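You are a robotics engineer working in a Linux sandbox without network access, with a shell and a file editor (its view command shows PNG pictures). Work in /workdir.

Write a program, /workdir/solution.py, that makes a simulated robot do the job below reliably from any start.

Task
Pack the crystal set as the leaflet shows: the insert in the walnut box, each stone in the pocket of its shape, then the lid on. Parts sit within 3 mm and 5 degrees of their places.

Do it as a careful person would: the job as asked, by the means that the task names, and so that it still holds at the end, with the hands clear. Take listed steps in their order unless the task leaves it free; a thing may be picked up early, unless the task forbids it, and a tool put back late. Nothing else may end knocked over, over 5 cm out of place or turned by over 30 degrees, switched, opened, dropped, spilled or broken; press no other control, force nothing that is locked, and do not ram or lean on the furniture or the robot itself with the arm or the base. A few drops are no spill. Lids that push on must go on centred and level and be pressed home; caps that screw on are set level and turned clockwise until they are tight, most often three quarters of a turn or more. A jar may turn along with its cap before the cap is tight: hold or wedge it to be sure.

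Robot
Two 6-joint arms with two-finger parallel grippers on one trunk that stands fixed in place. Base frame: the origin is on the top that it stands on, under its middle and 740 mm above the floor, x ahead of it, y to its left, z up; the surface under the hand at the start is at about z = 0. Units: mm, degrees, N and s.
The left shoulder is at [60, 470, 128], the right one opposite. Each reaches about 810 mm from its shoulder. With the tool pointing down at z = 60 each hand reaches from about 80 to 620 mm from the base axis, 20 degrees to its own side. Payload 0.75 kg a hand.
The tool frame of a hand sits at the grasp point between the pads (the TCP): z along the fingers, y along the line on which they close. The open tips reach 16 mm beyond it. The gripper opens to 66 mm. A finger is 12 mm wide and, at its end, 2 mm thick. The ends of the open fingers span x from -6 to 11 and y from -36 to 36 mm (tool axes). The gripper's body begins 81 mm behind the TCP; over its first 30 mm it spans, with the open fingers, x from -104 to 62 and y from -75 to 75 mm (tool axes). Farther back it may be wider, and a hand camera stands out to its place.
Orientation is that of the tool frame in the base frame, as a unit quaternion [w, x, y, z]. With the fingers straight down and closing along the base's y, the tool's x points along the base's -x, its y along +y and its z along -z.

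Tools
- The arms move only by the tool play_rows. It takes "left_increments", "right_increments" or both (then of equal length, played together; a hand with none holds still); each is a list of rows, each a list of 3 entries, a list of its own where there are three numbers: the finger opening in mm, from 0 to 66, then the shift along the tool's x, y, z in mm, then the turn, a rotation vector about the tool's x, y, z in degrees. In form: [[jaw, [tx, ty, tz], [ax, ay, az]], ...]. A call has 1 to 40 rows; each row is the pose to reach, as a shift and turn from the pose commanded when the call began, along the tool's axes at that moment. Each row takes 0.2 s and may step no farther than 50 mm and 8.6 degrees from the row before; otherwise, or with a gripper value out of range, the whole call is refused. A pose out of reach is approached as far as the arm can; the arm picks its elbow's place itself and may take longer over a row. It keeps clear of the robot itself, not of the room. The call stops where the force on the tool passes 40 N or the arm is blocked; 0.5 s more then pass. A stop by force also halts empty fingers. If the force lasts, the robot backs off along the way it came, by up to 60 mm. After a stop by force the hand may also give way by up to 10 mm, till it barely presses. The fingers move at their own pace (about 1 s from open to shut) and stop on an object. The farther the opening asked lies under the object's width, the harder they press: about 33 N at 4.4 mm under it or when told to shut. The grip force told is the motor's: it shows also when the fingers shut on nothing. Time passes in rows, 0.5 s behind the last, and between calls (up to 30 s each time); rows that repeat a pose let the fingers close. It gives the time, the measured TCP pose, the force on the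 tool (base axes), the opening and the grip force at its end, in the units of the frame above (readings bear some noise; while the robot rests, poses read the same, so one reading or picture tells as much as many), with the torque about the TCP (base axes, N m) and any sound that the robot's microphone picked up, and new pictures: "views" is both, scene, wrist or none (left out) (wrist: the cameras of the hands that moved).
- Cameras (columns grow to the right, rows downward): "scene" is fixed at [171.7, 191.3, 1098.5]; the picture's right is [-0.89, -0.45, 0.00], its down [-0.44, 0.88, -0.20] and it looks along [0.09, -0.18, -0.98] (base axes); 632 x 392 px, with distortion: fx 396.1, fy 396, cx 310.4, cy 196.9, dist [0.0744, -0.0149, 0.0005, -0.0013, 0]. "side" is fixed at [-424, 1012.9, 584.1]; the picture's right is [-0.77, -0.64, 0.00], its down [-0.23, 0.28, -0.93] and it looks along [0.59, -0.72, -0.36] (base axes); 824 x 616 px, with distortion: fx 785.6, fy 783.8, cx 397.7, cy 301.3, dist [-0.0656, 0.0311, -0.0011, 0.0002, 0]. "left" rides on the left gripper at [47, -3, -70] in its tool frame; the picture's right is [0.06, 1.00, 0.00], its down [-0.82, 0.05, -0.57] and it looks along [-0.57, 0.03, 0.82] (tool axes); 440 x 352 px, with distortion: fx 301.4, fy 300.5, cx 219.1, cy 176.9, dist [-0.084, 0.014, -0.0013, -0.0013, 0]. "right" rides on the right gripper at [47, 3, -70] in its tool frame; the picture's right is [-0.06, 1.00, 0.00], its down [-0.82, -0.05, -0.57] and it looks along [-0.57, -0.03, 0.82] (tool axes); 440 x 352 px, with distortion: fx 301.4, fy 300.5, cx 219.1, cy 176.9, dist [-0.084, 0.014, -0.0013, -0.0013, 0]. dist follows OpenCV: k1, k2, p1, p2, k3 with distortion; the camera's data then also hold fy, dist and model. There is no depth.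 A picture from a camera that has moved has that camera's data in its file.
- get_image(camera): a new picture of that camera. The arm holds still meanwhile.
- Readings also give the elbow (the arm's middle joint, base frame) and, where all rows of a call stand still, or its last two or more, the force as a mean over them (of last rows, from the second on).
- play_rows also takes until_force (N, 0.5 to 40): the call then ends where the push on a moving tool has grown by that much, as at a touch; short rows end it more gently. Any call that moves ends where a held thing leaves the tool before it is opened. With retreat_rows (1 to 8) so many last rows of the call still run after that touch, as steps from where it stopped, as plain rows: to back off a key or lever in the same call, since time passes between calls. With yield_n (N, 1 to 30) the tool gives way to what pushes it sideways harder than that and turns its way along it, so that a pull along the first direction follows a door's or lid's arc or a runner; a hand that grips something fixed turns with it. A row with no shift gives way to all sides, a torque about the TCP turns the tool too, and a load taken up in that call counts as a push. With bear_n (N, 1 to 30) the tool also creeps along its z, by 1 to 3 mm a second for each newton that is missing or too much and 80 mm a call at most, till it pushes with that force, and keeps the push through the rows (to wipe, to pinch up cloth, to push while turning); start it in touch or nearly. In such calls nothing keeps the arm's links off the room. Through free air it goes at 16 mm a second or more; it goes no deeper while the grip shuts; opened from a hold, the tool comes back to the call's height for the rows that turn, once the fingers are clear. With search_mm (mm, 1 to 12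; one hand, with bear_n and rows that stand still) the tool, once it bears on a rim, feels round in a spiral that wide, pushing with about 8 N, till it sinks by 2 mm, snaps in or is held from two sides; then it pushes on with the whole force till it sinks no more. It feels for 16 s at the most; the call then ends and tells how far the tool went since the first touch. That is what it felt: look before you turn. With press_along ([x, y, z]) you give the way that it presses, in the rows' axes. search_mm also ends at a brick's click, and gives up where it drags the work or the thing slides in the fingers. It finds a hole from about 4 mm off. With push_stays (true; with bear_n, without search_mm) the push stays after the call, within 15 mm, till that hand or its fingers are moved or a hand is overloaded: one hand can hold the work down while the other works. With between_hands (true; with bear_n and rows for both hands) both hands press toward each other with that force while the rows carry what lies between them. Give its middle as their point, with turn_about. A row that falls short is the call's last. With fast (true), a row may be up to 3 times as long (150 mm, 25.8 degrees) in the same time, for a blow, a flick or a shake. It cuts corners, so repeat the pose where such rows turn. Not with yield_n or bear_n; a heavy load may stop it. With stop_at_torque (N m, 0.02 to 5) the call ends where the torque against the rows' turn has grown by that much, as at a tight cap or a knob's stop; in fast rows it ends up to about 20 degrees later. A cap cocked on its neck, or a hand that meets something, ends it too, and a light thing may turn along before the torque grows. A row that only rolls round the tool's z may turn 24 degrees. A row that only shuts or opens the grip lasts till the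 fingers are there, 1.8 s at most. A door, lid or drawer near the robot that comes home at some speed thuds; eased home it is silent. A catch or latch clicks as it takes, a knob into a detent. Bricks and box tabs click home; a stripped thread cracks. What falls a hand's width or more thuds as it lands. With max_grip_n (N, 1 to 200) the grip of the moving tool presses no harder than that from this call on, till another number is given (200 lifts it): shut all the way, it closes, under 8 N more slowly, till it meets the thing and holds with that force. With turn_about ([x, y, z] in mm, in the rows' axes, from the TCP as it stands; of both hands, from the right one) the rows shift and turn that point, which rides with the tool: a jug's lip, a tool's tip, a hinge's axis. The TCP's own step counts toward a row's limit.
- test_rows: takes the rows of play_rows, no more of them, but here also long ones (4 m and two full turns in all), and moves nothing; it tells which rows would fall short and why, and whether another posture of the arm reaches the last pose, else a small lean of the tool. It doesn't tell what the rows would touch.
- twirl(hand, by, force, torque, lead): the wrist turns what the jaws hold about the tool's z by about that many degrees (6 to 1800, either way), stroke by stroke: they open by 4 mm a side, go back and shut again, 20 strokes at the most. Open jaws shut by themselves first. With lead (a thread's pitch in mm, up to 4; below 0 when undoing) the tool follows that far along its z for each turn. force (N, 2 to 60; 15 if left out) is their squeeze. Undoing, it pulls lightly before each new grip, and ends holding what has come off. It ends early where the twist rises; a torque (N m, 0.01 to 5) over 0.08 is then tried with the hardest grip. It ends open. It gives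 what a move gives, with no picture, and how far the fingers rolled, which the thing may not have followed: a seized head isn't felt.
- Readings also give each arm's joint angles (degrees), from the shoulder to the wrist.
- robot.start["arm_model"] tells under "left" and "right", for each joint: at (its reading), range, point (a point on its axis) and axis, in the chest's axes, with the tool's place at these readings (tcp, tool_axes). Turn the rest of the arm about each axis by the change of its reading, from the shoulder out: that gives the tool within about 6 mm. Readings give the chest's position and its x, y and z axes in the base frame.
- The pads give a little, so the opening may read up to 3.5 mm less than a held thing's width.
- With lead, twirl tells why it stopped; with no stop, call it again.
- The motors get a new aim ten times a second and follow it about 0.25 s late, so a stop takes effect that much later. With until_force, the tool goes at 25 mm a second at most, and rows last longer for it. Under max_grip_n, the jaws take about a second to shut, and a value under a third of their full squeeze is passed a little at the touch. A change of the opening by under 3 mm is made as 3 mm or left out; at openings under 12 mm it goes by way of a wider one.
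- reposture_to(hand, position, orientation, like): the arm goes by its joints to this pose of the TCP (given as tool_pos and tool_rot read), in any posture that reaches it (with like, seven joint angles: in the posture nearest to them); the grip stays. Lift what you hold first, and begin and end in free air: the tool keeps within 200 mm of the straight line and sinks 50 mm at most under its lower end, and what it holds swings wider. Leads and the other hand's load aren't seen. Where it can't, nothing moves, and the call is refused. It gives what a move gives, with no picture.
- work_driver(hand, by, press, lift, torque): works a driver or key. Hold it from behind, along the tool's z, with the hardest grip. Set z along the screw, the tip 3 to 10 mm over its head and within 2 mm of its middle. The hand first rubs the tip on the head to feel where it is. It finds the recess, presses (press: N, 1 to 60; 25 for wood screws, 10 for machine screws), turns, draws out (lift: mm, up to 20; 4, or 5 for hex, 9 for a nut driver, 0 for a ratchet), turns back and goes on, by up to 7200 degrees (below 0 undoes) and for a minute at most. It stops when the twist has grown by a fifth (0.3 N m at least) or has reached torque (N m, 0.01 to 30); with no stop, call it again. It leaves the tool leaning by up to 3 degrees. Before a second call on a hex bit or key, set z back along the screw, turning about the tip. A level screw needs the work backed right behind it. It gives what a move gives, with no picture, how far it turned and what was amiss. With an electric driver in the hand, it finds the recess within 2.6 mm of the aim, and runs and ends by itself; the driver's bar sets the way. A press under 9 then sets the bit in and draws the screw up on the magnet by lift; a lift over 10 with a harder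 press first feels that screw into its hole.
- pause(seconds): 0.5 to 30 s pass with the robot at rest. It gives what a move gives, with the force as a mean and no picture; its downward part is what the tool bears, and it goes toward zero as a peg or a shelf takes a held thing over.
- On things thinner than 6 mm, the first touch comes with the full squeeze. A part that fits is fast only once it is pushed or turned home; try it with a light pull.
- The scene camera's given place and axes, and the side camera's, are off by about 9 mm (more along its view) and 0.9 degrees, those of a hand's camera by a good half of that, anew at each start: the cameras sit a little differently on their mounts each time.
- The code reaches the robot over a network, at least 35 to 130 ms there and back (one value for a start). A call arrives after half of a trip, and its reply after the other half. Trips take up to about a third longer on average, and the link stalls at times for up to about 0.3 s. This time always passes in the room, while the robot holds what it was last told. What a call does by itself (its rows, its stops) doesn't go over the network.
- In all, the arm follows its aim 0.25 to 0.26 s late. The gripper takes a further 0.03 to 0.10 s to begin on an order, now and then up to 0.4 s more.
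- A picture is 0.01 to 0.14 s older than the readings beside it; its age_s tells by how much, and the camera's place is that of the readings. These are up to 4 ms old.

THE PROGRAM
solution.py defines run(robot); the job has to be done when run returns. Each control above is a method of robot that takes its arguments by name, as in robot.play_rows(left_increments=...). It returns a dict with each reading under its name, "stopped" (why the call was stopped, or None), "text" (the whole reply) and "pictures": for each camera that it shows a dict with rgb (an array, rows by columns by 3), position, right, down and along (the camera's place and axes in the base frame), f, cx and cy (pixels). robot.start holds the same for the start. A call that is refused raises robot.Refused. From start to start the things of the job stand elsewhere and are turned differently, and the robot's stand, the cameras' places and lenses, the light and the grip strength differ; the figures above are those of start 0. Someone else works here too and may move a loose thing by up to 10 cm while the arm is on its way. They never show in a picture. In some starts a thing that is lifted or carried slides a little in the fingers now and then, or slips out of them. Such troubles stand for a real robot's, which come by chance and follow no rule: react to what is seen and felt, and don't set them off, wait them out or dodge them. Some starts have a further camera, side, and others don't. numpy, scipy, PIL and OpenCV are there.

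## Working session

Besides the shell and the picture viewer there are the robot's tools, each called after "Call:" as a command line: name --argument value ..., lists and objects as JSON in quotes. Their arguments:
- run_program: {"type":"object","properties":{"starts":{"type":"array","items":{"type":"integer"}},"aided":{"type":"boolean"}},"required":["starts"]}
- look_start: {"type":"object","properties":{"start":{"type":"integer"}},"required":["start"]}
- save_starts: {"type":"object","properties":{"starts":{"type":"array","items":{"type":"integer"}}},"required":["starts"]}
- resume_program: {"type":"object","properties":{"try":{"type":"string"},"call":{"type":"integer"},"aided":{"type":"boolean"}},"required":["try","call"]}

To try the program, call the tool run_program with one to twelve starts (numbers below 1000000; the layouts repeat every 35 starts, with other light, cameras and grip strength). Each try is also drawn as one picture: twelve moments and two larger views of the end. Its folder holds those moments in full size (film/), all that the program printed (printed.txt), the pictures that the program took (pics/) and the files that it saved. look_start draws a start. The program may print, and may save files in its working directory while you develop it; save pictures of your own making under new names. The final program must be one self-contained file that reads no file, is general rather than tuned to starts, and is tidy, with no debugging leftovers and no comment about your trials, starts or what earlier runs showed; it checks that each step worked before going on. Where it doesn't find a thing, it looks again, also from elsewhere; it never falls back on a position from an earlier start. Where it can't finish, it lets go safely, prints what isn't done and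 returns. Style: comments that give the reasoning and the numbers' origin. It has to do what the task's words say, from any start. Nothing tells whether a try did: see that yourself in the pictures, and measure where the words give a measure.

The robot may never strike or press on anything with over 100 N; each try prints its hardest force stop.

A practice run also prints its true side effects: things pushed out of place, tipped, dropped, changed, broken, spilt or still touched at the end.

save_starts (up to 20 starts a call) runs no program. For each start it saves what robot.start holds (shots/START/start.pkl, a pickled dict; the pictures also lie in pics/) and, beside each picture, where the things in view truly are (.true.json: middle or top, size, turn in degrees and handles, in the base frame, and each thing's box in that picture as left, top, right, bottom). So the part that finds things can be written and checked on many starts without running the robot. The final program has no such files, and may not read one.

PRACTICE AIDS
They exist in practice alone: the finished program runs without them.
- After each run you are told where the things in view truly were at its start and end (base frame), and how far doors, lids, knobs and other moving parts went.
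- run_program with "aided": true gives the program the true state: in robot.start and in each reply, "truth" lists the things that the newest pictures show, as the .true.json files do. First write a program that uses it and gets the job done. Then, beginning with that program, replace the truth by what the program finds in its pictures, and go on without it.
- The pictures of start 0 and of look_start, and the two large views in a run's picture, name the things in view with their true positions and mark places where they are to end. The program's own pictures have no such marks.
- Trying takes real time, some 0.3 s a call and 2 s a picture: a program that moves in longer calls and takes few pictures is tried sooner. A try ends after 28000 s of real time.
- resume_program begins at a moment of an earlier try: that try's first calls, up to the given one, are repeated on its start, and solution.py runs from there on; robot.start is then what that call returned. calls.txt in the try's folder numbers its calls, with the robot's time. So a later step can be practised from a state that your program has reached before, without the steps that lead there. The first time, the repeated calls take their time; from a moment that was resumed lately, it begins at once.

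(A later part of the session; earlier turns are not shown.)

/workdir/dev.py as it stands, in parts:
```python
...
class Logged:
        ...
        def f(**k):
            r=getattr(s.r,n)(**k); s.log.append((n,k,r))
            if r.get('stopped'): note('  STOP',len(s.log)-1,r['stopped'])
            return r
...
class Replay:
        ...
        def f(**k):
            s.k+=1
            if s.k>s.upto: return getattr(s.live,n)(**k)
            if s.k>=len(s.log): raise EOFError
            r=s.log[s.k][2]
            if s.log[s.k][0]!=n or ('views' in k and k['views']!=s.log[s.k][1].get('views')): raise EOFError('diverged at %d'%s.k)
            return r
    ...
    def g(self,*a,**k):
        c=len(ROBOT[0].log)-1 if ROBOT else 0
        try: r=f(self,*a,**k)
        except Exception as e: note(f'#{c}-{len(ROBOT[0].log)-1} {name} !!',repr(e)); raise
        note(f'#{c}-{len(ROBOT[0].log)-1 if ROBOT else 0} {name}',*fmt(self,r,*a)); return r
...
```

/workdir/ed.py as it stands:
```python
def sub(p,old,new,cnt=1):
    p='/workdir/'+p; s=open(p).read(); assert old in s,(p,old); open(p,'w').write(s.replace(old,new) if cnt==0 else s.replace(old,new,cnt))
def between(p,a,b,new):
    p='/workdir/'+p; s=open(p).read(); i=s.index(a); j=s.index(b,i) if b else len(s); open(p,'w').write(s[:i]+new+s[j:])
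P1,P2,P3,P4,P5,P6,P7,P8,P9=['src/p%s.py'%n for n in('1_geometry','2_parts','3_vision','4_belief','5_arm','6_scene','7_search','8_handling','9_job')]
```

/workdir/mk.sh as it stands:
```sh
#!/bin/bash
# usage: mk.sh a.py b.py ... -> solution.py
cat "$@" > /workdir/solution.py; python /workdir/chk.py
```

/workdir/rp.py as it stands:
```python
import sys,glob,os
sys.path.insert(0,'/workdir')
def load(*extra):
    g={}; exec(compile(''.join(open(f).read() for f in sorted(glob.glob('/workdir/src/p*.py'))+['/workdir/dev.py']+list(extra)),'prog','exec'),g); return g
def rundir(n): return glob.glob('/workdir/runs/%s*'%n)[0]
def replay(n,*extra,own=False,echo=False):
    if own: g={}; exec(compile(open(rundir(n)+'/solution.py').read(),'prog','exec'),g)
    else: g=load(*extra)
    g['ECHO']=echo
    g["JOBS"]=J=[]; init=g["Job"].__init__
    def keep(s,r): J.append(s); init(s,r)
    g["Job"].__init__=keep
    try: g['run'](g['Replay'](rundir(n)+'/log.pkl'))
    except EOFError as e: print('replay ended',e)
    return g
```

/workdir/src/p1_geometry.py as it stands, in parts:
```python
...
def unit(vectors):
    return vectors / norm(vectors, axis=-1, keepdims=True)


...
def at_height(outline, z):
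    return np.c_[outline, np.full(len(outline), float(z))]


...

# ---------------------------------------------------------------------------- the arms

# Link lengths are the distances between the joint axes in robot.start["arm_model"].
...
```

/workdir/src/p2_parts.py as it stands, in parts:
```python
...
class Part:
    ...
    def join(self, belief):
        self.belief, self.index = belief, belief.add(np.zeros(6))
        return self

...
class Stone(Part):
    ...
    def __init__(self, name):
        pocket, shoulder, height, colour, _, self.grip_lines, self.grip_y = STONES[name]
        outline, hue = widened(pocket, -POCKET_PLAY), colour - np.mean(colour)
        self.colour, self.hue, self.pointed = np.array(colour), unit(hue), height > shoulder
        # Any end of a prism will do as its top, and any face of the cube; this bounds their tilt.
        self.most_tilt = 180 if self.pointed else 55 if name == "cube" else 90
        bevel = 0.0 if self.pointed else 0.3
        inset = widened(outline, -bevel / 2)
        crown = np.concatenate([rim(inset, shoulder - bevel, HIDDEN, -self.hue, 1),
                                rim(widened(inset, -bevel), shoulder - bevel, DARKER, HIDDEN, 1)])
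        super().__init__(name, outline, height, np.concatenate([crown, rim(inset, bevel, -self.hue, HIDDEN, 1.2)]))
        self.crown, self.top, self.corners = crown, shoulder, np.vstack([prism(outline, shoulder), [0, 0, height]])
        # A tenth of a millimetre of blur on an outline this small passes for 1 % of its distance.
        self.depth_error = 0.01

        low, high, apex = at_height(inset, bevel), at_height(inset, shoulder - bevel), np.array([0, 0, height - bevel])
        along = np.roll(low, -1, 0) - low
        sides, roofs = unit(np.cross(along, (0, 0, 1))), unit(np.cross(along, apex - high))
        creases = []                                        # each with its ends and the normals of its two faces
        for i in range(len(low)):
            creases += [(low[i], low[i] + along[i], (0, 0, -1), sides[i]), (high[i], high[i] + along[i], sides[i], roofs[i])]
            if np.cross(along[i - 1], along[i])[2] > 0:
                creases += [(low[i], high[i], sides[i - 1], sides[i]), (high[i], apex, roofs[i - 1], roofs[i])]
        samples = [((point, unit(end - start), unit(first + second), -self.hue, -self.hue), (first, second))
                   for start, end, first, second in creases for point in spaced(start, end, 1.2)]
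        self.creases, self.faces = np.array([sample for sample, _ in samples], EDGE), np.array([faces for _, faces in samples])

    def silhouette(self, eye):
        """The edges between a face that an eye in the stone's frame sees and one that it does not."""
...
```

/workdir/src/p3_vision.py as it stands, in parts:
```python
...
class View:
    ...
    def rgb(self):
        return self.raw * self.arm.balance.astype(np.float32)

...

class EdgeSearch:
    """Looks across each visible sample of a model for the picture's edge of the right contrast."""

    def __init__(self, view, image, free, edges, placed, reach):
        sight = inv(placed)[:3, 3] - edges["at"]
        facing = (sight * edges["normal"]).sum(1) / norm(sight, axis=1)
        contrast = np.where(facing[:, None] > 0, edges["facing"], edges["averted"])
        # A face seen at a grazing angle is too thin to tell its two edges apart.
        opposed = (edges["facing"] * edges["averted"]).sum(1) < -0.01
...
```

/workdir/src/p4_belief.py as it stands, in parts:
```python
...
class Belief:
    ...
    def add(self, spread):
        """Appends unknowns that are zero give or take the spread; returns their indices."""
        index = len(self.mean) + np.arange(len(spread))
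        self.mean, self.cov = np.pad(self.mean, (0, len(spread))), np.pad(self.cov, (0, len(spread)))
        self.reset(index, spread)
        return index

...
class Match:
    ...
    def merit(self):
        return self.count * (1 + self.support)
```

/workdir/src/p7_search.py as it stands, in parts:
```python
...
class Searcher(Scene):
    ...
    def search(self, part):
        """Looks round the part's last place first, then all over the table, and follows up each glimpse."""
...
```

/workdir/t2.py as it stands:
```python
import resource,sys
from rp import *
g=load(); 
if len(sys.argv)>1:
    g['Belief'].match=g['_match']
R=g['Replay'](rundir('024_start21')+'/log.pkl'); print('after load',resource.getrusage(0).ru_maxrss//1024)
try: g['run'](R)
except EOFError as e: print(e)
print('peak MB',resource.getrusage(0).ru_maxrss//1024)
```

```bash
cd /workdir && grep -E " star" runs/025_start65/notes.txt | sed -E 's/ +/ /g' | awk '/^#/ || NR<0 {print} /fit/ {split($3,a,""); if ($2!=last) {print; last=$2}}' | cut -c1-150 | head -50
```

```text
 fit246 c30 r star n=71 sh=0.95/0.81 su=1.4 [-0.42 -0.27 0.28 -0.02 0.03 -0.23]
 fit591 c195 r star n=91 sh=0.74/0.54 su=1.1 [-0.52 -0.16 -0.45 0. -0.03 -0.01]
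 fit592 c196 r star n=85 sh=0.72/0.52 su=0.8 [ 0.12 -0.12 -0.17 -0. -0.01 -0.07]
 fit593 c204 r star n=79 sh=0.70/0.49 su=0.8 [ 0.22 0.11 -0.16 -0.01 -0.01 0.06]
#193-205 take right star w 29.5 lean 10 off [0.2 0.16 0.21 0.43 0.27 0.36] at [ 197.52 -339.88 3.78]
 fit594 c206 r star n=79 sh=0.70/0.34 su=0.8 [ 0.64 -0.43 -0.05 -0.12 -0.44 0.01]
#206-206 measure_held star [ 0.63 -0.43 -0.05 -0.12 -0.44 0.01]
 fit626 c208 r star n=26 sh=0.23/0.09 su=3.3 [ 1.02 -0.08 -0.6 0.08 0.14 0.06]
#208-208 measure_held star [ 0.63 -0.43 -0.05 -0.12 -0.44 0.01]
 fit660 c209 r star n=60 sh=0.53/0.10 su=1.6 [ -0.07 -0.57 -0.93 0.11 4.54 -10.6 ]
#209-209 measure_held star [ 0.63 -0.42 -0.04 -0.12 -0.45 0.02]
 fit694 c210 r star n=80 sh=0.71/0.29 su=1.0 [ 0.42 -0.64 -1.27 -0.2 2. -10.68]
#210-210 measure_held star [ 0.63 -0.42 -0.04 -0.12 -0.45 0.02]
 fit728 c211 r star n=67 sh=0.59/0.18 su=0.8 [ 0.7 0.4 -1.16 4.13 0.83 -7.5 ]
#211-211 measure_held star [ 0.63 -0.42 -0.04 -0.12 -0.45 0.02]
 fit760 c213 r star n=71 sh=0.63/0.23 su=0.6 [ 0.71 0.34 -0.8 2.67 -1.42 -7.47]
#213-213 measure_held star [ 0.99 -0.97 -0.95 -1.01 -0.42 -10.73]
 fit792 c219 r star n=98 sh=0.82/0.56 su=1.3 [-0.55 0.44 -0.28 0.02 0.01 0.3 ]
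#210-219 set_down star True goal tilt 0 lean 11 [ 197.84 -340.67 3.78] ('true', [191.0, -333.0, 15.0], -68.0, 0, [4.0, 25.0])
 fit793 c222 r star n=111 sh=0.93/0.81 su=0.8 [-0.21 -0.23 0.12 -0.01 -0.06 -0.34]
 fit794 c223 r star n=119 sh=0.94/0.88 su=2.3 [ 0.48 0.48 -0.34 -0.02 -0.01 -0.01]
#221-223 examine star True [ 195.3 -338.52 21. ] [ 196.01 -338.03 14.41] 0 52 ('true', [191.0, -333.0, 15.0], -68.0, 0, [4.0, 25.0])
 fit795 c224 r star n=92 sh=0.74/0.55 su=0.8 [-0.21 -0.29 -0.14 -0.04 -0.02 0.07]
 fit796 c225 r star n=86 sh=0.72/0.52 su=0.7 [ 0.15 -0.17 -0.13 -0.01 -0.02 0.01]
 fit797 c231 r star n=80 sh=0.71/0.49 su=0.7 [ 0.32 0.14 -0.04 -0.02 -0. -0.01]
#223-232 take right star w 29.5 lean 10 off [-0.15 0.07 0.53 0.21 -0.11 0.28] at [ 196.46 -338.27 3.78]
 fit798 c233 r star n=79 sh=0.70/0.34 su=0.4 [ 0.17 -0.09 -0.17 -0.1 -0.18 -0.06]
#233-233 measure_held star [ 0.17 -0.09 -0.17 -0.1 -0.18 -0.06]
 fit830 c235 r star n=67 sh=0.59/0.33 su=0.5 [ 0.08 -0.08 -0.09 -0.02 0.05 -0.09]
#235-235 measure_held star [ 0.17 -0.09 -0.17 -0.1 -0.18 -0.06]
 fit864 c236 r star n=60 sh=0.53/0.15 su=0.1 [ 0.22 -0.08 -0.14 0.03 -0.39 -0.06]
#236-236 measure_held star [ 0.17 -0.09 -0.16 -0.09 -0.19 -0.05]
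 fit898 c237 r star n=74 sh=0.65/0.25 su=0.1 [ 0.07 -0.06 -0.23 0.17 0.44 0.12]
#237-237 measure_held star [ 0.33 -0.19 -0.55 0.17 0.6 -0. ]
#237-244 lower star [ 0.84 1.96 2.37 -0.69 -0.02 -0.18] [-0.7 -2.6 1.8] ('true', [225.0, 102.0, 32.0], -30.0, 0, [21.0, 43.0])
 fit934 c247 r star n=84 sh=1.00/1.00 su=1.2 [-2.09 0.42 -0.7 -0.12 -1.14 -0.02]
 fit938 c250 l star n=84 sh=1.00/1.00 su=1.8 [ 0.54 -0.11 -0.79 -0.11 0.05 -0.01]
#247-250 measure star [ 0.1 -0.93 0.06 -0.42 -0.26 -0.16] ('true', [225.0, 101.0, 30.0], -30.0, 0, [19.0, 40.0])
 fit1116 c364 r star n=84 sh=1.00/1.00 su=1.2 [-0.05 0.04 0.03 0.11 -0.25 -0.01]
```

```bash
cd /workdir && cat fp.py; python fp.py 025_start65 "star:195,204,206,208,209,210,211,235,236,237" own crop
```

```text
"""fp.py RUN name call[,call..] [own] [crop] : last fit of that part at each call -> tmp/a.png"""
import sys,pickle,os
from rp import *
from mont import *
def crop(g,m,size=70,scale=4,dots=True):
    c=m.view.pixels(g['apply'](m.placed,[[0,0,15]]))[0]
    im=g['picture'](m,scale) if dots else cv2.resize(np.clip(m.view.rgb[:,:,::-1],0,255).astype(np.uint8),None,fx=scale,fy=scale,interpolation=cv2.INTER_CUBIC)
    im=cv2.copyMakeBorder(im,400,400,400,400,0); x,y=(np.clip(c,0,m.view.size)*scale).astype(int)+400; h=size*scale//2
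    im=im[y-h:y+h,x-h:x+h].copy(); cv2.putText(im,f'c{m.call} {m.name} {m.count} {m.share:.2f}/{m.support:.2f}',(3,14),0,.45,(255,255,0),1,cv2.LINE_AA); return im
if __name__=='__main__':
    g=replay(sys.argv[1],own='own' in sys.argv); ims=[]
    for item in sys.argv[2].split(';'):
        name,calls=item.split(':')
        for c in map(int,calls.split(',')):
            ms=[m for m in g['FITS'] if m.name==name and m.call==c]
            if not ms: print('none',name,c); continue
            m=max(ms,key=lambda m:m.merit())
            ims+= [crop(g,m,110,3),crop(g,m,110,3,False)] if 'crop' in sys.argv else [g['picture'](m,1 if 'small' in sys.argv else 2)]
    mont(ims,4 if 'crop' in sys.argv else 3 if 'small' in sys.argv else 2,'tmp/a.png')
the star cannot be made out in the hand; looking again
the lid is not where it was; looking again
The set is packed.
calls 423 pics 142 real 33 sim 676.2
```

View /workdir/tmp/a.png

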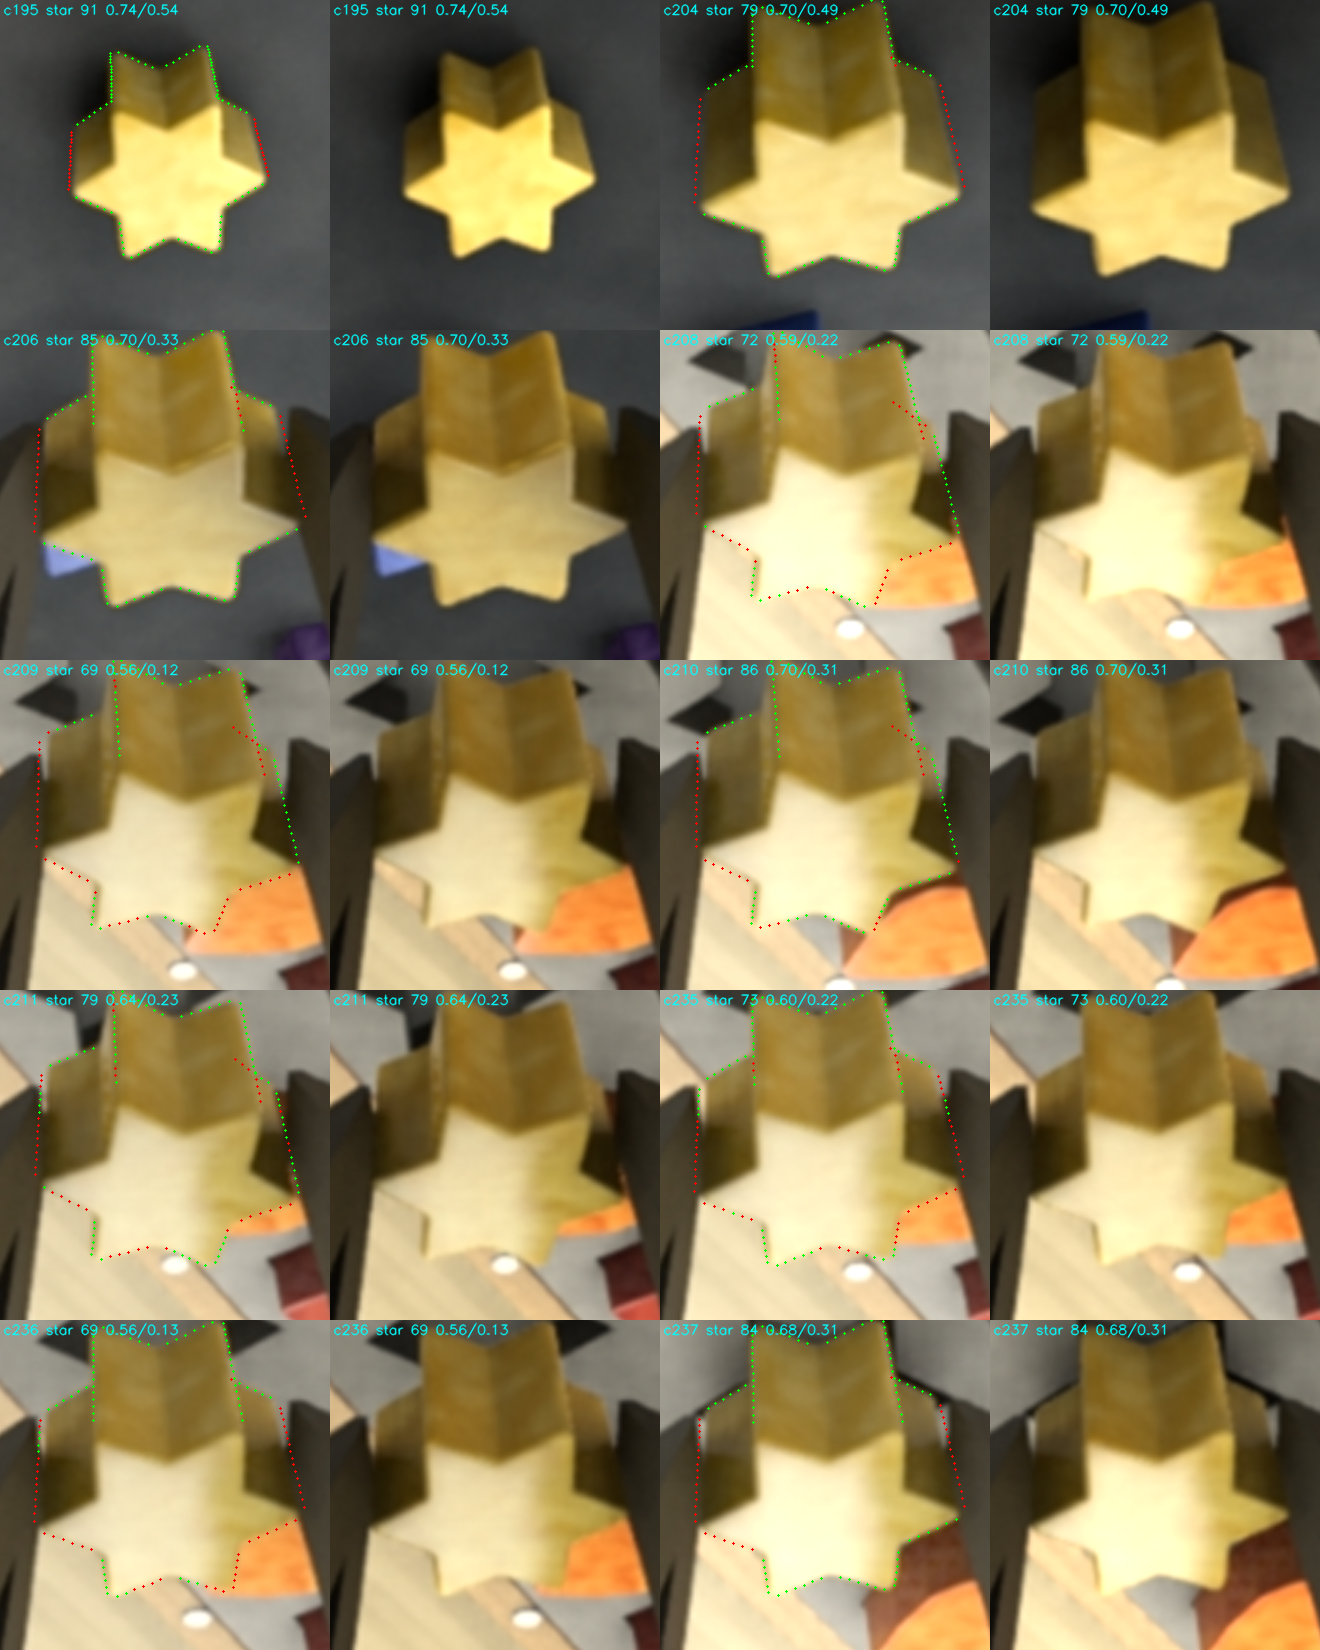

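```bash
cd /workdir && cat > t3.py <<'E'
from rp import *
import numpy as np,collections,io,contextlib
R=collections.defaultdict(list); SH=collections.defaultdict(list)
for run in sys.argv[1:]:
    with contextlib.redirect_stdout(io.StringIO()): g=replay(run)
    best={}
    for m in g['FITS']:
        if m.name in g['STONES'] and m.call>35 and m.search.count and np.allclose(m.search.edges['facing'],m.search.edges['averted']):
            k=(m.name,m.call)
            if k not in best or m.merit()>best[k].merit(): best[k]=m
    for (name,c),m in best.items():
        if m.share<.5: continue
        SH[name].append((m.share,m.support))
        E=g['EdgeSearch'](m.view,m.view.rgb,m.free,m.search.edges,m.placed,4)
        mm=E.offsets/np.linalg.norm(E.slopes[:,:3],axis=1)
        for e,o,w in zip(E.edges,mm,E.weights):
            if w>.2:
                key=('up',tuple(np.round(abs(e['at'][:2]),0)) if name not in('drop','heart') else (round(abs(e['at'][0])),round(e['at'][1]))) if abs(e['along'][2])>.99 else ('low' if e['at'][2]<1 else 'high' if abs(e['along'][2])<.01 else 'roof',())
                R[name,key].append(o)
    del g,best
for n in SH:
    a=np.array(SH[n]); print(n,len(a),'share p5/50',np.percentile(a[:,0],[5,50]).round(2),'support',np.percentile(a[:,1],[5,50]).round(2),' '.join('%s%s:%.2f(%d)'%(k[0],tuple(map(int,k[1])) or '',np.median(v),len(v)) for (nn,k),v in sorted(R.items()) if nn==n and len(v)>40))
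E
python t3.py 025_start65 025_start22 025_start66 024_start23
```

```text
cube 53 share p5/50 [0.89 0.98] support [0.56 0.94] high:0.02(2329) low:-0.01(859) up(10, 10):-0.02(1661)
drop 52 share p5/50 [0.8  0.93] support [0.56 0.81] high:0.01(1439) low:0.02(1098) up(10, -6):-0.06(658) up(10, 0):-0.11(943)
star 45 share p5/50 [0.59 0.72] support [0.22 0.49] high:0.02(1522) low:0.03(1090) up(8, 13):-0.22(1841) up(15, 0):-0.06(750)
heart 48 share p5/50 [0.83 0.94] support [0.58 0.83] high:-0.00(1484) low:0.01(1145) up(11, 10):0.07(112) up(12, -1):0.00(353) up(14, 5):-0.05(933)
oval 28 share p5/50 [0.74 0.89] support [0.6 0.8] high:-0.00(891) low:0.03(528) up(8, 7):-0.06(551) up(9, 0):-0.16(259)
diamond 28 share p5/50 [0.9  0.98] support [0.64 0.93] high:0.01(1301) low:0.00(448) up(0, 17):-0.03(447) up(12, 0):-0.01(446)
amethyst 28 share p5/50 [0.91 0.97] support [0.72 0.91] high:0.01(833) low:0.05(477) up(6, 11):-0.09(493) up(13, 0):-0.05(159)
```

```bash
cd /workdir && cat > t4.py <<'E'
# cache of silhouette fits
from rp import *
import numpy as np,io,contextlib,pickle
C=[]
for run in sys.argv[1:]:
    with contextlib.redirect_stdout(io.StringIO()): g=replay(run)
    best={}
    for m in g['FITS']:
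        if m.name in g['STONES'] and m.call>35 and m.search.count and np.allclose(m.search.edges['facing'],m.search.edges['averted']):
            k=(m.name,m.call)
            if k not in best or m.merit()>best[k].merit(): best[k]=m
    for (name,c),m in best.items():
        if m.share>.5: v=m.view; C.append(dict(run=run,name=name,call=c,rgb=v.rgb.astype(np.float16),free=m.free,placed=m.placed,focal=v.focal,centre=v.centre,lens=v.lens,size=v.size,held=m.free.all()))
    del g,best
pickle.dump(C,open('tmp/sil.pkl','wb')); print(len(C))
E
python t4.py 025_start65 025_start22 025_start66 024_start23 025_start27 021_start11; cat > t5.py <<'E'
from rp import *
import numpy as np,pickle,collections
g=load(); C=pickle.load(open('tmp/sil.pkl','rb')); S={n:g['Stone'](n) for n in g['STONES']}; R=collections.defaultdict(list)
def view(c):
    v=object.__new__(g['View']); v.__dict__.update(c); return v
for c in C:
    s=S[c['name']]; eye=np.linalg.inv(c['placed'])[:3,3]
    E=g['EdgeSearch'](view(c),c['rgb'].astype(np.float32),c['free'],s.silhouette(eye),c['placed'],4)
    mm=E.offsets/np.linalg.norm(E.slopes[:,:3],axis=1)
    for e,o,w in zip(E.edges,mm,E.weights):
        if abs(e['along'][2])>.99:
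            d=(eye-e['at'])[:2]; a=np.degrees(np.arccos(d@e['normal'][:2]/np.linalg.norm(d)))
            R[c['name'],int(np.hypot(*e['at'][:2]).round()) if c['name']=='diamond' else 0,int(a//20*20)].append((o,w))
for k,v in sorted(R.items()):
    v=np.array(v)
    if len(v)>60: print(k,len(v),'edge found %.2f'%(v[:,1]>0).mean(),np.percentile(v[v[:,1]>.2,0],[25,50,75]).round(2))
E
python t5.py
```

```text
Still running in the background as job /tmp/bash_jobs.1000/f55b100a4d1f (pid 8269).
```

```bash
cd /workdir && free -m; ps aux | grep "python t" | head -3; cat /tmp/bash_jobs.1000/f55b100a4d1f/stdout /tmp/bash_jobs.1000/f55b100a4d1f/stderr
```

```text
               total        used        free      shared  buff/cache   available
Mem:            3984        3899          85          13          45          85
Swap:              0           0           0
agent     8454  2.0  0.0   4320   396 ?        S    23:17   0:00 grep python t
```

```bash
cd /workdir && kill -- -$(cat /tmp/bash_jobs.1000/f55b100a4d1f/pid); sleep 3; ps aux --sort=-rss | head -4 | cut -c1-150; free -m
```

```text
USER       PID %CPU %MEM    VSZ   RSS TTY      STAT START   TIME COMMAND
root         1  0.3  0.3  65992 13612 ?        S<Ll 13:52   1:51 /process_api --firecracker-init --addr 0.0.0.0:2024 --max-ws-buffer-size 32768 --bloc
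agent     8475  0.0  0.1   7112  4224 ?        R    23:20   0:00 ps aux --sort=-rss
               total        used        free      shared  buff/cache   available
Mem:            3984         245        3835          13          54        3738
Swap:              0           0           0
```

```bash
cd /workdir; sed -i "s#open('tmp/sil.pkl','wb')#open('tmp/sil_%s.pkl'%run,'wb')#" t4.py && printf "%s\n" 025_start65 025_start22 025_start66 024_start23 025_start27 021_start11 | timeout 400 xargs -P2 -n1 python t4.py; cat > t5.py <<'E'
from rp import *
import numpy as np,pickle,collections
g=load(); C=sum([pickle.load(open(f,'rb')) for f in sorted(glob.glob('tmp/sil_*.pkl'))],[]); S={n:g['Stone'](n) for n in g['STONES']}; R=collections.defaultdict(list)
def view(c):
    v=object.__new__(g['View']); v.__dict__.update(c); return v
if __name__=='__main__':
  for c in C:
    s=S[c['name']]; eye=np.linalg.inv(c['placed'])[:3,3]
    E=g['EdgeSearch'](view(c),c['rgb'].astype(np.float32),c['free'],s.silhouette(eye),c['placed'],4)
    mm=E.offsets/np.linalg.norm(E.slopes[:,:3],axis=1)
    for e,o,w in zip(E.edges,mm,E.weights):
        if abs(e['along'][2])>.99:
            d=(eye-e['at'])[:2]; a=np.degrees(np.arccos(d@e['normal'][:2]/np.linalg.norm(d)))
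            R[c['name'],int(np.hypot(*e['at'][:2]).round()) if c['name']=='diamond' else 0,int(a//20*20)].append((o,w))
  for k,v in sorted(R.items()):
    v=np.array(v)
    if (v[:,1]>.2).sum()>60: print(k,len(v),'edge found %.2f'%(v[:,1]>0).mean(),np.percentile(v[v[:,1]>.2,0],[25,50,75]).round(2))
E
timeout 150 python t5.py
```

```text
72
68
68
74
63
73
('amethyst', 0, 60) 864 edge found 1.00 [-0.14 -0.07 -0.02]
('amethyst', 0, 80) 144 edge found 1.00 [-0.29 -0.13 -0.04]
('cube', 0, 40) 1136 edge found 0.99 [-0.05 -0.01  0.02]
('cube', 0, 60) 1328 edge found 1.00 [-0.08 -0.03  0.01]
('diamond', 12, 60) 640 edge found 1.00 [-0.07 -0.02  0.03]
('diamond', 17, 40) 672 edge found 1.00 [-0.07 -0.03  0.01]
('drop', 0, 60) 336 edge found 0.96 [-0.22 -0.04  0.03]
('drop', 0, 80) 2192 edge found 0.99 [-0.29 -0.1  -0.01]
('heart', 0, 60) 224 edge found 1.00 [-0.1   0.06  0.13]
('heart', 0, 80) 800 edge found 0.97 [-0.28 -0.04  0.06]
('heart', 0, 100) 1162 edge found 1.00 [-0.14 -0.02  0.05]
('oval', 0, 80) 1344 edge found 0.99 [-0.37 -0.06  0.08]
('star', 0, 20) 345 edge found 1.00 [-0.04  0.01  0.08]
('star', 0, 40) 1346 edge found 1.00 [-0.09 -0.03  0.01]
('star', 0, 80) 384 edge found 0.99 [-0.89 -0.77 -0.65]
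('star', 0, 100) 1664 edge found 0.99 [-0.68 -0.56 -0.38]
('star', 0, 140) 104 edge found 0.90 [-0.18  0.02  0.2 ]
```

```bash
cd /workdir && python - <<'E'
from ed import *
sub(P1,'''# ---------------------------------------------------------------------------- the arms
''','''def blunted(outline, length):
    """Outline with each acute corner cut off by this length along its two sides."""
    corners = []
    for before, corner, after in zip(np.roll(outline, 1, 0), outline, np.roll(outline, -1, 0)):
        sides = unit(np.array([before, after]) - corner)
        corners += list(corner + length * sides) if sides[0] @ sides[1] > 0.2 else [corner]
    return np.array(corners)


# ---------------------------------------------------------------------------- the arms
''')
sub(P2,'''        low, high, apex = at_height(inset, bevel), at_height(inset, shoulder - bevel), np.array([0, 0, height - bevel])
''','''        body = blunted(inset, 0.8)                          # the bevel takes 0.7 mm off a sharp point
        low, high, apex = at_height(body, bevel), at_height(body, shoulder - bevel), np.array([0, 0, height - bevel])
''')
E
./mk.sh src/p*.py dev.py; timeout 150 python t5.py; cat > t6.py <<'E'
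from t5 import *
A=collections.defaultdict(list)
for c in C:
    s=S[c['name']]; b=g['Belief'](); i=b.add(np.array([.5,.5,.5,1,1,1])); v=view(c)
    v.arm=None
    m=g['_match'](b,v,c['rgb'].astype(np.float32),c['free'],s.silhouette(np.linalg.inv(c['placed'])[:3,3]),lambda st:c['placed']@g['twist'](st[i]),i,(4,2,2),None,.01)
    A[c['name'],bool(c['held'])].append((m.share,m.support))
for k,a in sorted(A.items()): a=np.array(a); print(k,len(a),'share',np.percentile(a[:,0],[0,10,50]).round(2),'support',np.percentile(a[:,1],[0,10,50]).round(2))
E
timeout 200 python t6.py
```

```text
check ok 1832 lines
('amethyst', 0, 60) 864 edge found 1.00 [-0.14 -0.07 -0.02]
('amethyst', 0, 80) 144 edge found 1.00 [-0.29 -0.13 -0.04]
('cube', 0, 40) 1136 edge found 0.99 [-0.05 -0.01  0.02]
('cube', 0, 60) 1328 edge found 1.00 [-0.08 -0.03  0.01]
('diamond', 12, 60) 640 edge found 1.00 [-0.07 -0.02  0.03]
('diamond', 16, 60) 624 edge found 1.00 [0.09 0.15 0.2 ]
('drop', 0, 60) 336 edge found 0.96 [-0.22 -0.04  0.03]
('drop', 0, 80) 2192 edge found 0.99 [-0.29 -0.1  -0.01]
('heart', 0, 60) 224 edge found 1.00 [-0.1   0.06  0.13]
('heart', 0, 80) 800 edge found 0.97 [-0.28 -0.04  0.06]
('heart', 0, 100) 1162 edge found 1.00 [-0.14 -0.02  0.05]
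('oval', 0, 80) 1344 edge found 0.99 [-0.37 -0.06  0.08]
('star', 0, 60) 2660 edge found 1.00 [-0.1   0.06  0.15]
('star', 0, 80) 990 edge found 0.99 [0.03 0.18 0.32]
('star', 0, 100) 225 edge found 0.96 [-0.39 -0.08  0.16]
('amethyst', False) 18 share [0.87 0.94 0.99] support [0.61 0.79 0.98]
('amethyst', True) 24 share [0.83 0.87 0.96] support [0.47 0.68 0.83]
('cube', False) 43 share [0.91 0.98 1.  ] support [0.65 0.87 1.  ]
('cube', True) 36 share [0.78 0.88 0.94] support [0.48 0.55 0.76]
('diamond', False) 18 share [1. 1. 1.] support [1. 1. 1.]
('diamond', True) 24 share [0.89 0.9  0.96] support [0.6  0.66 0.85]
('drop', False) 44 share [0.88 0.91 0.96] support [0.72 0.77 0.89]
('drop', True) 36 share [0.77 0.79 0.85] support [0.56 0.56 0.69]
('heart', False) 36 share [0.81 0.89 0.97] support [0.64 0.74 0.89]
('heart', True) 32 share [0.81 0.84 0.93] support [0.46 0.56 0.76]
('oval', False) 18 share [0.83 0.87 0.91] support [0.62 0.73 0.79]
('oval', True) 24 share [0.68 0.75 0.85] support [0.31 0.59 0.74]
('star', False) 31 share [0.93 0.95 0.98] support [0.73 0.84 0.93]
('star', True) 34 share [0.68 0.73 0.88] support [0.28 0.38 0.71]
```

```bash
cd /workdir && python - <<'E'
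from ed import *
sub(P2,"blunted(inset, 0.8)                          # the bevel takes 0.7 mm off a sharp point","blunted(inset, 0.65)                         # the bevel takes some 0.6 mm off a sharp point")
E
timeout 200 python t6.py | grep -E "star|diamond"; ./mk.sh src/p*.py dev.py && timeout 200 python t2.py lean
```

```text
('diamond', False) 18 share [0.99 0.99 1.  ] support [0.89 0.89 1.  ]
('diamond', True) 24 share [0.89 0.9  0.97] support [0.6  0.66 0.85]
('star', False) 31 share [0.76 0.89 0.96] support [0.44 0.61 0.89]
('star', True) 34 share [0.62 0.71 0.83] support [0.27 0.35 0.63]
check ok 1832 lines
after load 148
The set is packed.
calls 385 pics 127 real 42 sim 678.9
peak MB 261
```

```bash
cd /workdir && for v in 0.75 0.9 1.0 0.8; do sed -i -E "s/blunted\(inset, [0-9.]+\) +#.*/blunted(inset, $v)                          # the bevel takes 0.7 mm off a sharp point/" src/p2_parts.py; echo $v; timeout 200 python t6.py | grep -E "star|diamond', T"; done; ./mk.sh src/p*.py dev.py
```

```text
0.75
('diamond', True) 24 share [0.89 0.9  0.96] support [0.6  0.66 0.85]
('star', False) 31 share [0.82 0.93 0.98] support [0.45 0.76 0.92]
('star', True) 34 share [0.67 0.72 0.87] support [0.27 0.38 0.69]
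0.9
('diamond', True) 24 share [0.89 0.9  0.95] support [0.6  0.64 0.85]
('star', False) 31 share [0.93 0.98 0.99] support [0.73 0.9  0.94]
('star', True) 34 share [0.69 0.75 0.89] support [0.28 0.43 0.74]
1.0
('diamond', True) 24 share [0.89 0.9  0.96] support [0.6  0.64 0.84]
('star', False) 31 share [0.93 0.98 0.99] support [0.76 0.91 0.95]
('star', True) 34 share [0.7  0.75 0.9 ] support [0.28 0.43 0.76]
0.8
('diamond', True) 24 share [0.89 0.9  0.96] support [0.6  0.66 0.85]
('star', False) 31 share [0.93 0.95 0.98] support [0.73 0.84 0.93]
('star', True) 34 share [0.68 0.73 0.88] support [0.28 0.38 0.71]
check ok 1832 lines
```

```bash
cd /workdir && sed -i -E "s/blunted\(inset, [0-9.]+\) +#.*/blunted(inset, 0.9)                          # the bevel takes about 0.7 mm off a sharp point/" src/p2_parts.py; grep -n "blunted(inset" src/p2_parts.py; ./mk.sh src/p*.py dev.py; rm -rf src_old4; cp -r src src_old4
```

```text
165:        body = blunted(inset, 0.9)                          # the bevel takes about 0.7 mm off a sharp point
check ok 1832 lines
```

Call:
run_program --starts '[68,69,51,52,60,43]' --aided true

```text
start 68: the program ran to its end; ended at 723 s after 458 calls; force stops 0; side effects: none; picture: runs/026_start68/film.png
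truly, at the start (base frame, mm): pocket insert middle [337.0, 220.0, 11.0], turned 4.0 degrees; jasper cube middle [298.0, -288.0, 15.0], turned -66.0 degrees; carnelian drop middle [228.0, -228.0, 15.0], turned -11.0 degrees; calcite star middle [175.0, -308.0, 15.0], turned -71.0 degrees; aventurine heart middle [350.0, -208.0, 15.0], turned -116.0 degrees; amazonite oval middle [164.0, -239.0, 15.0], turned -21.0 degrees; lapis diamond middle [236.0, -298.0, 15.0], turned -106.0 degrees; amethyst point middle [289.0, -219.0, 18.0], turned -61.0 degrees; walnut lid middle [274.0, 329.0, 17.0], turned -168.0 degrees; sorting tray middle [263.0, -258.0, 5.0], turned -81.0 degrees; walnut box middle [274.0, 10.0, 10.0], turned -90.0 degrees; leaflet middle [569.0, -59.0, 133.0], turned -78.0 degrees; wheel bead middle [314.0, -565.0, 15.0], turned -90.0 degrees; round bead middle [258.0, -565.0, 19.0], turned -90.0 degrees; faceted bead middle [370.0, -565.0, 18.0], turned -90.0 degrees; bead board middle [314.0, -565.0, 7.0], turned -90.0 degrees
truly, at the end (base frame, mm): pocket insert middle [275.0, 8.0, 17.0], turned -90.0 degrees; jasper cube middle [274.0, 127.0, 30.0], turned 90.0 degrees; carnelian drop middle [276.0, 87.0, 30.0], turned -89.0 degrees; calcite star middle [274.0, 49.0, 30.0], turned -89.0 degrees; aventurine heart middle [275.0, 9.0, 30.0], turned -90.0 degrees; amazonite oval middle [276.0, -32.0, 30.0], turned -89.0 degrees; lapis diamond middle [276.0, -71.0, 30.0], turned -89.0 degrees; amethyst point middle [276.0, -111.0, 33.0], turned -89.0 degrees; walnut lid middle [275.0, 7.0, 37.0], turned -90.0 degrees; barrel bead middle [258.0, -509.0, 22.0], turned -90.0 degrees; sorting tray middle [263.0, -258.0, 5.0], turned -81.0 degrees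; round bead middle [258.0, -565.0, 19.0], turned -90.0 degrees; wheel bead middle [314.0, -565.0, 15.0], turned -90.0 degrees; bead board middle [314.0, -565.0, 7.0], turned -90.0 degrees; faceted bead middle [370.0, -565.0, 18.0], turned -90.0 degrees; wheel bead middle [258.0, -621.0, 15.0], turned -90.0 degrees
the insert has slipped out of the fingers; looking again
the lid has slipped out of the fingers; looking again
The set is packed.
calls 459 pics 146 real 609 sim 722.6

start 69: the program ran to its end; ended at 642 s after 410 calls; force stops 0; side effects: none; picture: runs/026_start69/film.png
truly, at the start (base frame, mm): pocket insert middle [221.0, 253.0, 11.0], turned 12.0 degrees; jasper cube middle [344.0, -280.0, 15.0], turned -74.0 degrees; carnelian drop middle [283.0, -210.0, 15.0], turned -19.0 degrees; calcite star middle [219.0, -283.0, 15.0], turned -79.0 degrees; aventurine heart middle [407.0, -207.0, 15.0], turned -124.0 degrees; amazonite oval middle [218.0, -213.0, 15.0], turned -29.0 degrees; lapis diamond middle [281.0, -281.0, 15.0], turned -114.0 degrees; amethyst point middle [345.0, -210.0, 18.0], turned -69.0 degrees; walnut lid middle [374.0, 386.0, 17.0], turned -174.0 degrees; walnut box middle [274.0, 10.0, 10.0], turned -90.0 degrees; sorting tray middle [313.0, -245.0, 5.0], turned -89.0 degrees; leaflet middle [614.0, -65.0, 133.0], turned -95.0 degrees; barrel bead middle [258.0, -509.0, 22.0], turned -90.0 degrees
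truly, at the end (base frame, mm): pocket insert middle [276.0, 8.0, 17.0], turned -90.0 degrees; jasper cube middle [276.0, 127.0, 30.0], turned 0.0 degrees; carnelian drop middle [278.0, 88.0, 30.0], turned -90.0 degrees; calcite star middle [276.0, 49.0, 30.0], turned -90.0 degrees; aventurine heart middle [275.0, 8.0, 30.0], turned -91.0 degrees; amazonite oval middle [276.0, -31.0, 30.0], turned -90.0 degrees; lapis diamond middle [275.0, -72.0, 30.0], turned -90.0 degrees; amethyst point middle [276.0, -111.0, 33.0], turned -90.0 degrees; walnut lid middle [277.0, 7.0, 37.0], turned -90.0 degrees; barrel bead middle [258.0, -509.0, 22.0], turned -90.0 degrees; round bead middle [258.0, -565.0, 19.0], turned -90.0 degrees; wheel bead middle [314.0, -565.0, 15.0], turned -90.0 degrees; sorting tray middle [313.0, -245.0, 5.0], turned -89.0 degrees; bead board middle [314.0, -565.0, 7.0], turned -90.0 degrees; faceted bead middle [370.0, -565.0, 18.0], turned -90.0 degrees; wheel bead middle [258.0, -621.0, 15.0], turned -90.0 degrees
The set is packed.
calls 411 pics 129 real 548 sim 642.2

start 51: the program ran to its end; ended at 609 s after 375 calls; force stops 0; side effects: none; picture: runs/026_start51/film.png
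truly, at the start (base frame, mm): pocket insert middle [359.0, 33.0, 11.0], turned 92.0 degrees; jasper cube middle [285.0, -301.0, 15.0], turned -65.0 degrees; carnelian drop middle [213.0, -242.0, 15.0], turned -10.0 degrees; calcite star middle [162.0, -324.0, 15.0], turned -70.0 degrees; aventurine heart middle [335.0, -220.0, 15.0], turned -115.0 degrees; amazonite oval middle [149.0, -255.0, 15.0], turned -20.0 degrees; lapis diamond middle [223.0, -313.0, 15.0], turned -105.0 degrees; amethyst point middle [274.0, -232.0, 18.0], turned -60.0 degrees; walnut lid middle [445.0, 351.0, 17.0], turned 18.0 degrees; walnut box middle [274.0, 10.0, 10.0], turned -90.0 degrees; sorting tray middle [249.0, -272.0, 5.0], turned -80.0 degrees; leaflet middle [600.0, -60.0, 133.0], turned -93.0 degrees; barrel bead middle [258.0, -509.0, 22.0], turned -90.0 degrees
truly, at the end (base frame, mm): pocket insert middle [274.0, 8.0, 17.0], turned -90.0 degrees; jasper cube middle [274.0, 128.0, 29.0], turned 0.0 degrees; carnelian drop middle [276.0, 88.0, 29.0], turned -90.0 degrees; calcite star middle [275.0, 49.0, 29.0], turned -90.0 degrees; aventurine heart middle [274.0, 8.0, 29.0], turned -90.0 degrees; amazonite oval middle [274.0, -33.0, 29.0], turned -89.0 degrees; lapis diamond middle [274.0, -73.0, 29.0], turned -89.0 degrees; amethyst point middle [273.0, -112.0, 33.0], turned -30.0 degrees; walnut lid middle [274.0, 7.0, 37.0], turned -90.0 degrees; barrel bead middle [258.0, -509.0, 22.0], turned -90.0 degrees; sorting tray middle [249.0, -272.0, 5.0], turned -80.0 degrees; round bead middle [258.0, -565.0, 19.0], turned -90.0 degrees; wheel bead middle [314.0, -565.0, 15.0], turned -90.0 degrees; bead board middle [314.0, -565.0, 7.0], turned -90.0 degrees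; faceted bead middle [370.0, -565.0, 18.0], turned -90.0 degrees; wheel bead middle [258.0, -621.0, 15.0], turned -90.0 degrees
the drop is not where it was; looking again
The set is packed.
calls 376 pics 130 real 537 sim 608.7

start 52: the program ran to its end; ended at 517 s after 328 calls; force stops 0; side effects: none; picture: runs/026_start52/film.png
truly, at the start (base frame, mm): pocket insert middle [185.0, 260.0, 11.0], turned 9.0 degrees; jasper cube middle [312.0, -417.0, 15.0], turned -98.0 degrees; carnelian drop middle [284.0, -328.0, 15.0], turned -43.0 degrees; calcite star middle [197.0, -368.0, 15.0], turned -103.0 degrees; aventurine heart middle [398.0, -377.0, 15.0], turned -148.0 degrees; amazonite oval middle [224.0, -304.0, 15.0], turned -53.0 degrees; lapis diamond middle [254.0, -392.0, 15.0], turned -138.0 degrees; amethyst point middle [341.0, -353.0, 18.0], turned -93.0 degrees; walnut lid middle [384.0, 390.0, 17.0], turned -12.0 degrees; leaflet middle [521.0, -9.0, 133.0], turned -89.0 degrees; walnut box middle [224.0, -40.0, 10.0], turned -90.0 degrees; sorting tray middle [298.0, -373.0, 5.0], turned -113.0 degrees; barrel bead middle [208.0, -559.0, 22.0], turned -90.0 degrees; bead board middle [264.0, -615.0, 7.0], turned -90.0 degrees
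truly, at the end (base frame, mm): pocket insert middle [226.0, -38.0, 17.0], turned -90.0 degrees; jasper cube middle [227.0, 83.0, 30.0], turned 0.0 degrees; carnelian drop middle [228.0, 43.0, 30.0], turned -90.0 degrees; calcite star middle [226.0, 2.0, 30.0], turned -90.0 degrees; aventurine heart middle [226.0, -38.0, 30.0], turned -90.0 degrees; amazonite oval middle [226.0, -77.0, 30.0], turned -90.0 degrees; lapis diamond middle [227.0, -118.0, 30.0], turned -90.0 degrees; amethyst point middle [227.0, -158.0, 33.0], turned -29.0 degrees; walnut lid middle [227.0, -38.0, 37.0], turned -90.0 degrees; sorting tray middle [298.0, -373.0, 5.0], turned -113.0 degrees; barrel bead middle [208.0, -559.0, 22.0], turned -90.0 degrees; round bead middle [208.0, -615.0, 19.0], turned -90.0 degrees; bead board middle [264.0, -615.0, 7.0], turned -90.0 degrees; walnut box middle [226.0, -38.0, 10.0], turned -90.0 degrees
The set is packed.
calls 329 pics 116 real 499 sim 516.6

start 60: the program ran to its end; ended at 612 s after 397 calls; force stops 0; side effects: none; picture: runs/026_start60/film.png
truly, at the start (base frame, mm): pocket insert middle [471.0, 170.0, 11.0], turned -90.0 degrees; jasper cube middle [325.0, -318.0, 15.0], turned -79.0 degrees; carnelian drop middle [270.0, -244.0, 15.0], turned -24.0 degrees; calcite star middle [200.0, -310.0, 15.0], turned -84.0 degrees; aventurine heart middle [394.0, -252.0, 15.0], turned -129.0 degrees; amazonite oval middle [205.0, -240.0, 15.0], turned -34.0 degrees; lapis diamond middle [262.0, -314.0, 15.0], turned -119.0 degrees; amethyst point middle [332.0, -249.0, 18.0], turned -74.0 degrees; walnut lid middle [324.0, 452.0, 17.0], turned -161.0 degrees; sorting tray middle [297.0, -282.0, 5.0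], turned -94.0 degrees; walnut box middle [274.0, 10.0, 10.0], turned -90.0 degrees; leaflet middle [617.0, -4.0, 133.0], turned -90.0 degrees; barrel bead middle [258.0, -509.0, 22.0], turned -90.0 degrees; round bead middle [258.0, -565.0, 19.0], turned -90.0 degrees
truly, at the end (base frame, mm): pocket insert middle [276.0, 11.0, 17.0], turned -90.0 degrees; jasper cube middle [276.0, 132.0, 30.0], turned 0.0 degrees; carnelian drop middle [278.0, 91.0, 30.0], turned -90.0 degrees; calcite star middle [276.0, 52.0, 30.0], turned 152.0 degrees; aventurine heart middle [276.0, 11.0, 30.0], turned -90.0 degrees; amazonite oval middle [276.0, -28.0, 30.0], turned -90.0 degrees; lapis diamond middle [276.0, -69.0, 30.0], turned -89.0 degrees; amethyst point middle [276.0, -109.0, 33.0], turned -90.0 degrees; walnut lid middle [277.0, 11.0, 37.0], turned -90.0 degrees; barrel bead middle [258.0, -509.0, 22.0], turned -90.0 degrees; sorting tray middle [297.0, -282.0, 5.0], turned -94.0 degrees; round bead middle [258.0, -565.0, 19.0], turned -90.0 degrees; wheel bead middle [314.0, -565.0, 15.0], turned -90.0 degrees; bead board middle [314.0, -565.0, 7.0], turned -90.0 degrees; faceted bead middle [370.0, -565.0, 18.0], turned -90.0 degrees; walnut box middle [275.0, 11.0, 10.0], turned -90.0 degrees
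The set is packed.
calls 398 pics 129 real 523 sim 612.4

start 43: the program ran to its end; ended at 601 s after 353 calls; force stops 0; side effects: none; picture: runs/026_start43/film.png
truly, at the start (base frame, mm): pocket insert middle [346.0, 1.0, 11.0], turned -74.0 degrees; jasper cube middle [275.0, -336.0, 15.0], turned -94.0 degrees; carnelian drop middle [241.0, -250.0, 15.0], turned -39.0 degrees; calcite star middle [156.0, -296.0, 15.0], turned -99.0 degrees; aventurine heart middle [358.0, -290.0, 15.0], turned -144.0 degrees; amazonite oval middle [179.0, -230.0, 15.0], turned -49.0 degrees; lapis diamond middle [215.0, -316.0, 15.0], turned -134.0 degrees; amethyst point middle [299.0, -271.0, 18.0], turned -89.0 degrees; walnut lid middle [279.0, 361.0, 17.0], turned -59.0 degrees; walnut box middle [224.0, 10.0, 10.0], turned -90.0 degrees; leaflet middle [570.0, -113.0, 133.0], turned -88.0 degrees; faceted bead middle [320.0, -565.0, 18.0], turned -90.0 degrees; sorting tray middle [258.0, -294.0, 5.0], turned -109.0 degrees; wheel bead middle [264.0, -565.0, 15.0], turned -90.0 degrees; faceted bead middle [320.0, -621.0, 18.0], turned -90.0 degrees; barrel bead middle [208.0, -509.0, 22.0], turned -90.0 degrees
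truly, at the end (base frame, mm): pocket insert middle [226.0, 9.0, 17.0], turned -90.0 degrees; jasper cube middle [225.0, 130.0, 30.0], turned 0.0 degrees; carnelian drop middle [227.0, 88.0, 30.0], turned -89.0 degrees; calcite star middle [226.0, 49.0, 30.0], turned -149.0 degrees; aventurine heart middle [225.0, 9.0, 30.0], turned -90.0 degrees; amazonite oval middle [226.0, -32.0, 30.0], turned -90.0 degrees; lapis diamond middle [227.0, -71.0, 30.0], turned -90.0 degrees; amethyst point middle [227.0, -111.0, 33.0], turned -30.0 degrees; walnut lid middle [226.0, 8.0, 37.0], turned -90.0 degrees; barrel bead middle [208.0, -509.0, 22.0], turned -90.0 degrees; sorting tray middle [258.0, -293.0, 5.0], turned -109.0 degrees; wheel bead middle [264.0, -565.0, 15.0], turned -90.0 degrees; bead board middle [264.0, -565.0, 7.0], turned -90.0 degrees; faceted bead middle [320.0, -565.0, 18.0], turned -90.0 degrees; walnut box middle [225.0, 10.0, 10.0], turned -90.0 degrees; rod base middle [219.0, -800.0, 71.0], turned -90.0 degrees
the star is not where it was; looking again
The set is packed.
calls 354 pics 131 real 534 sim 600.7
```

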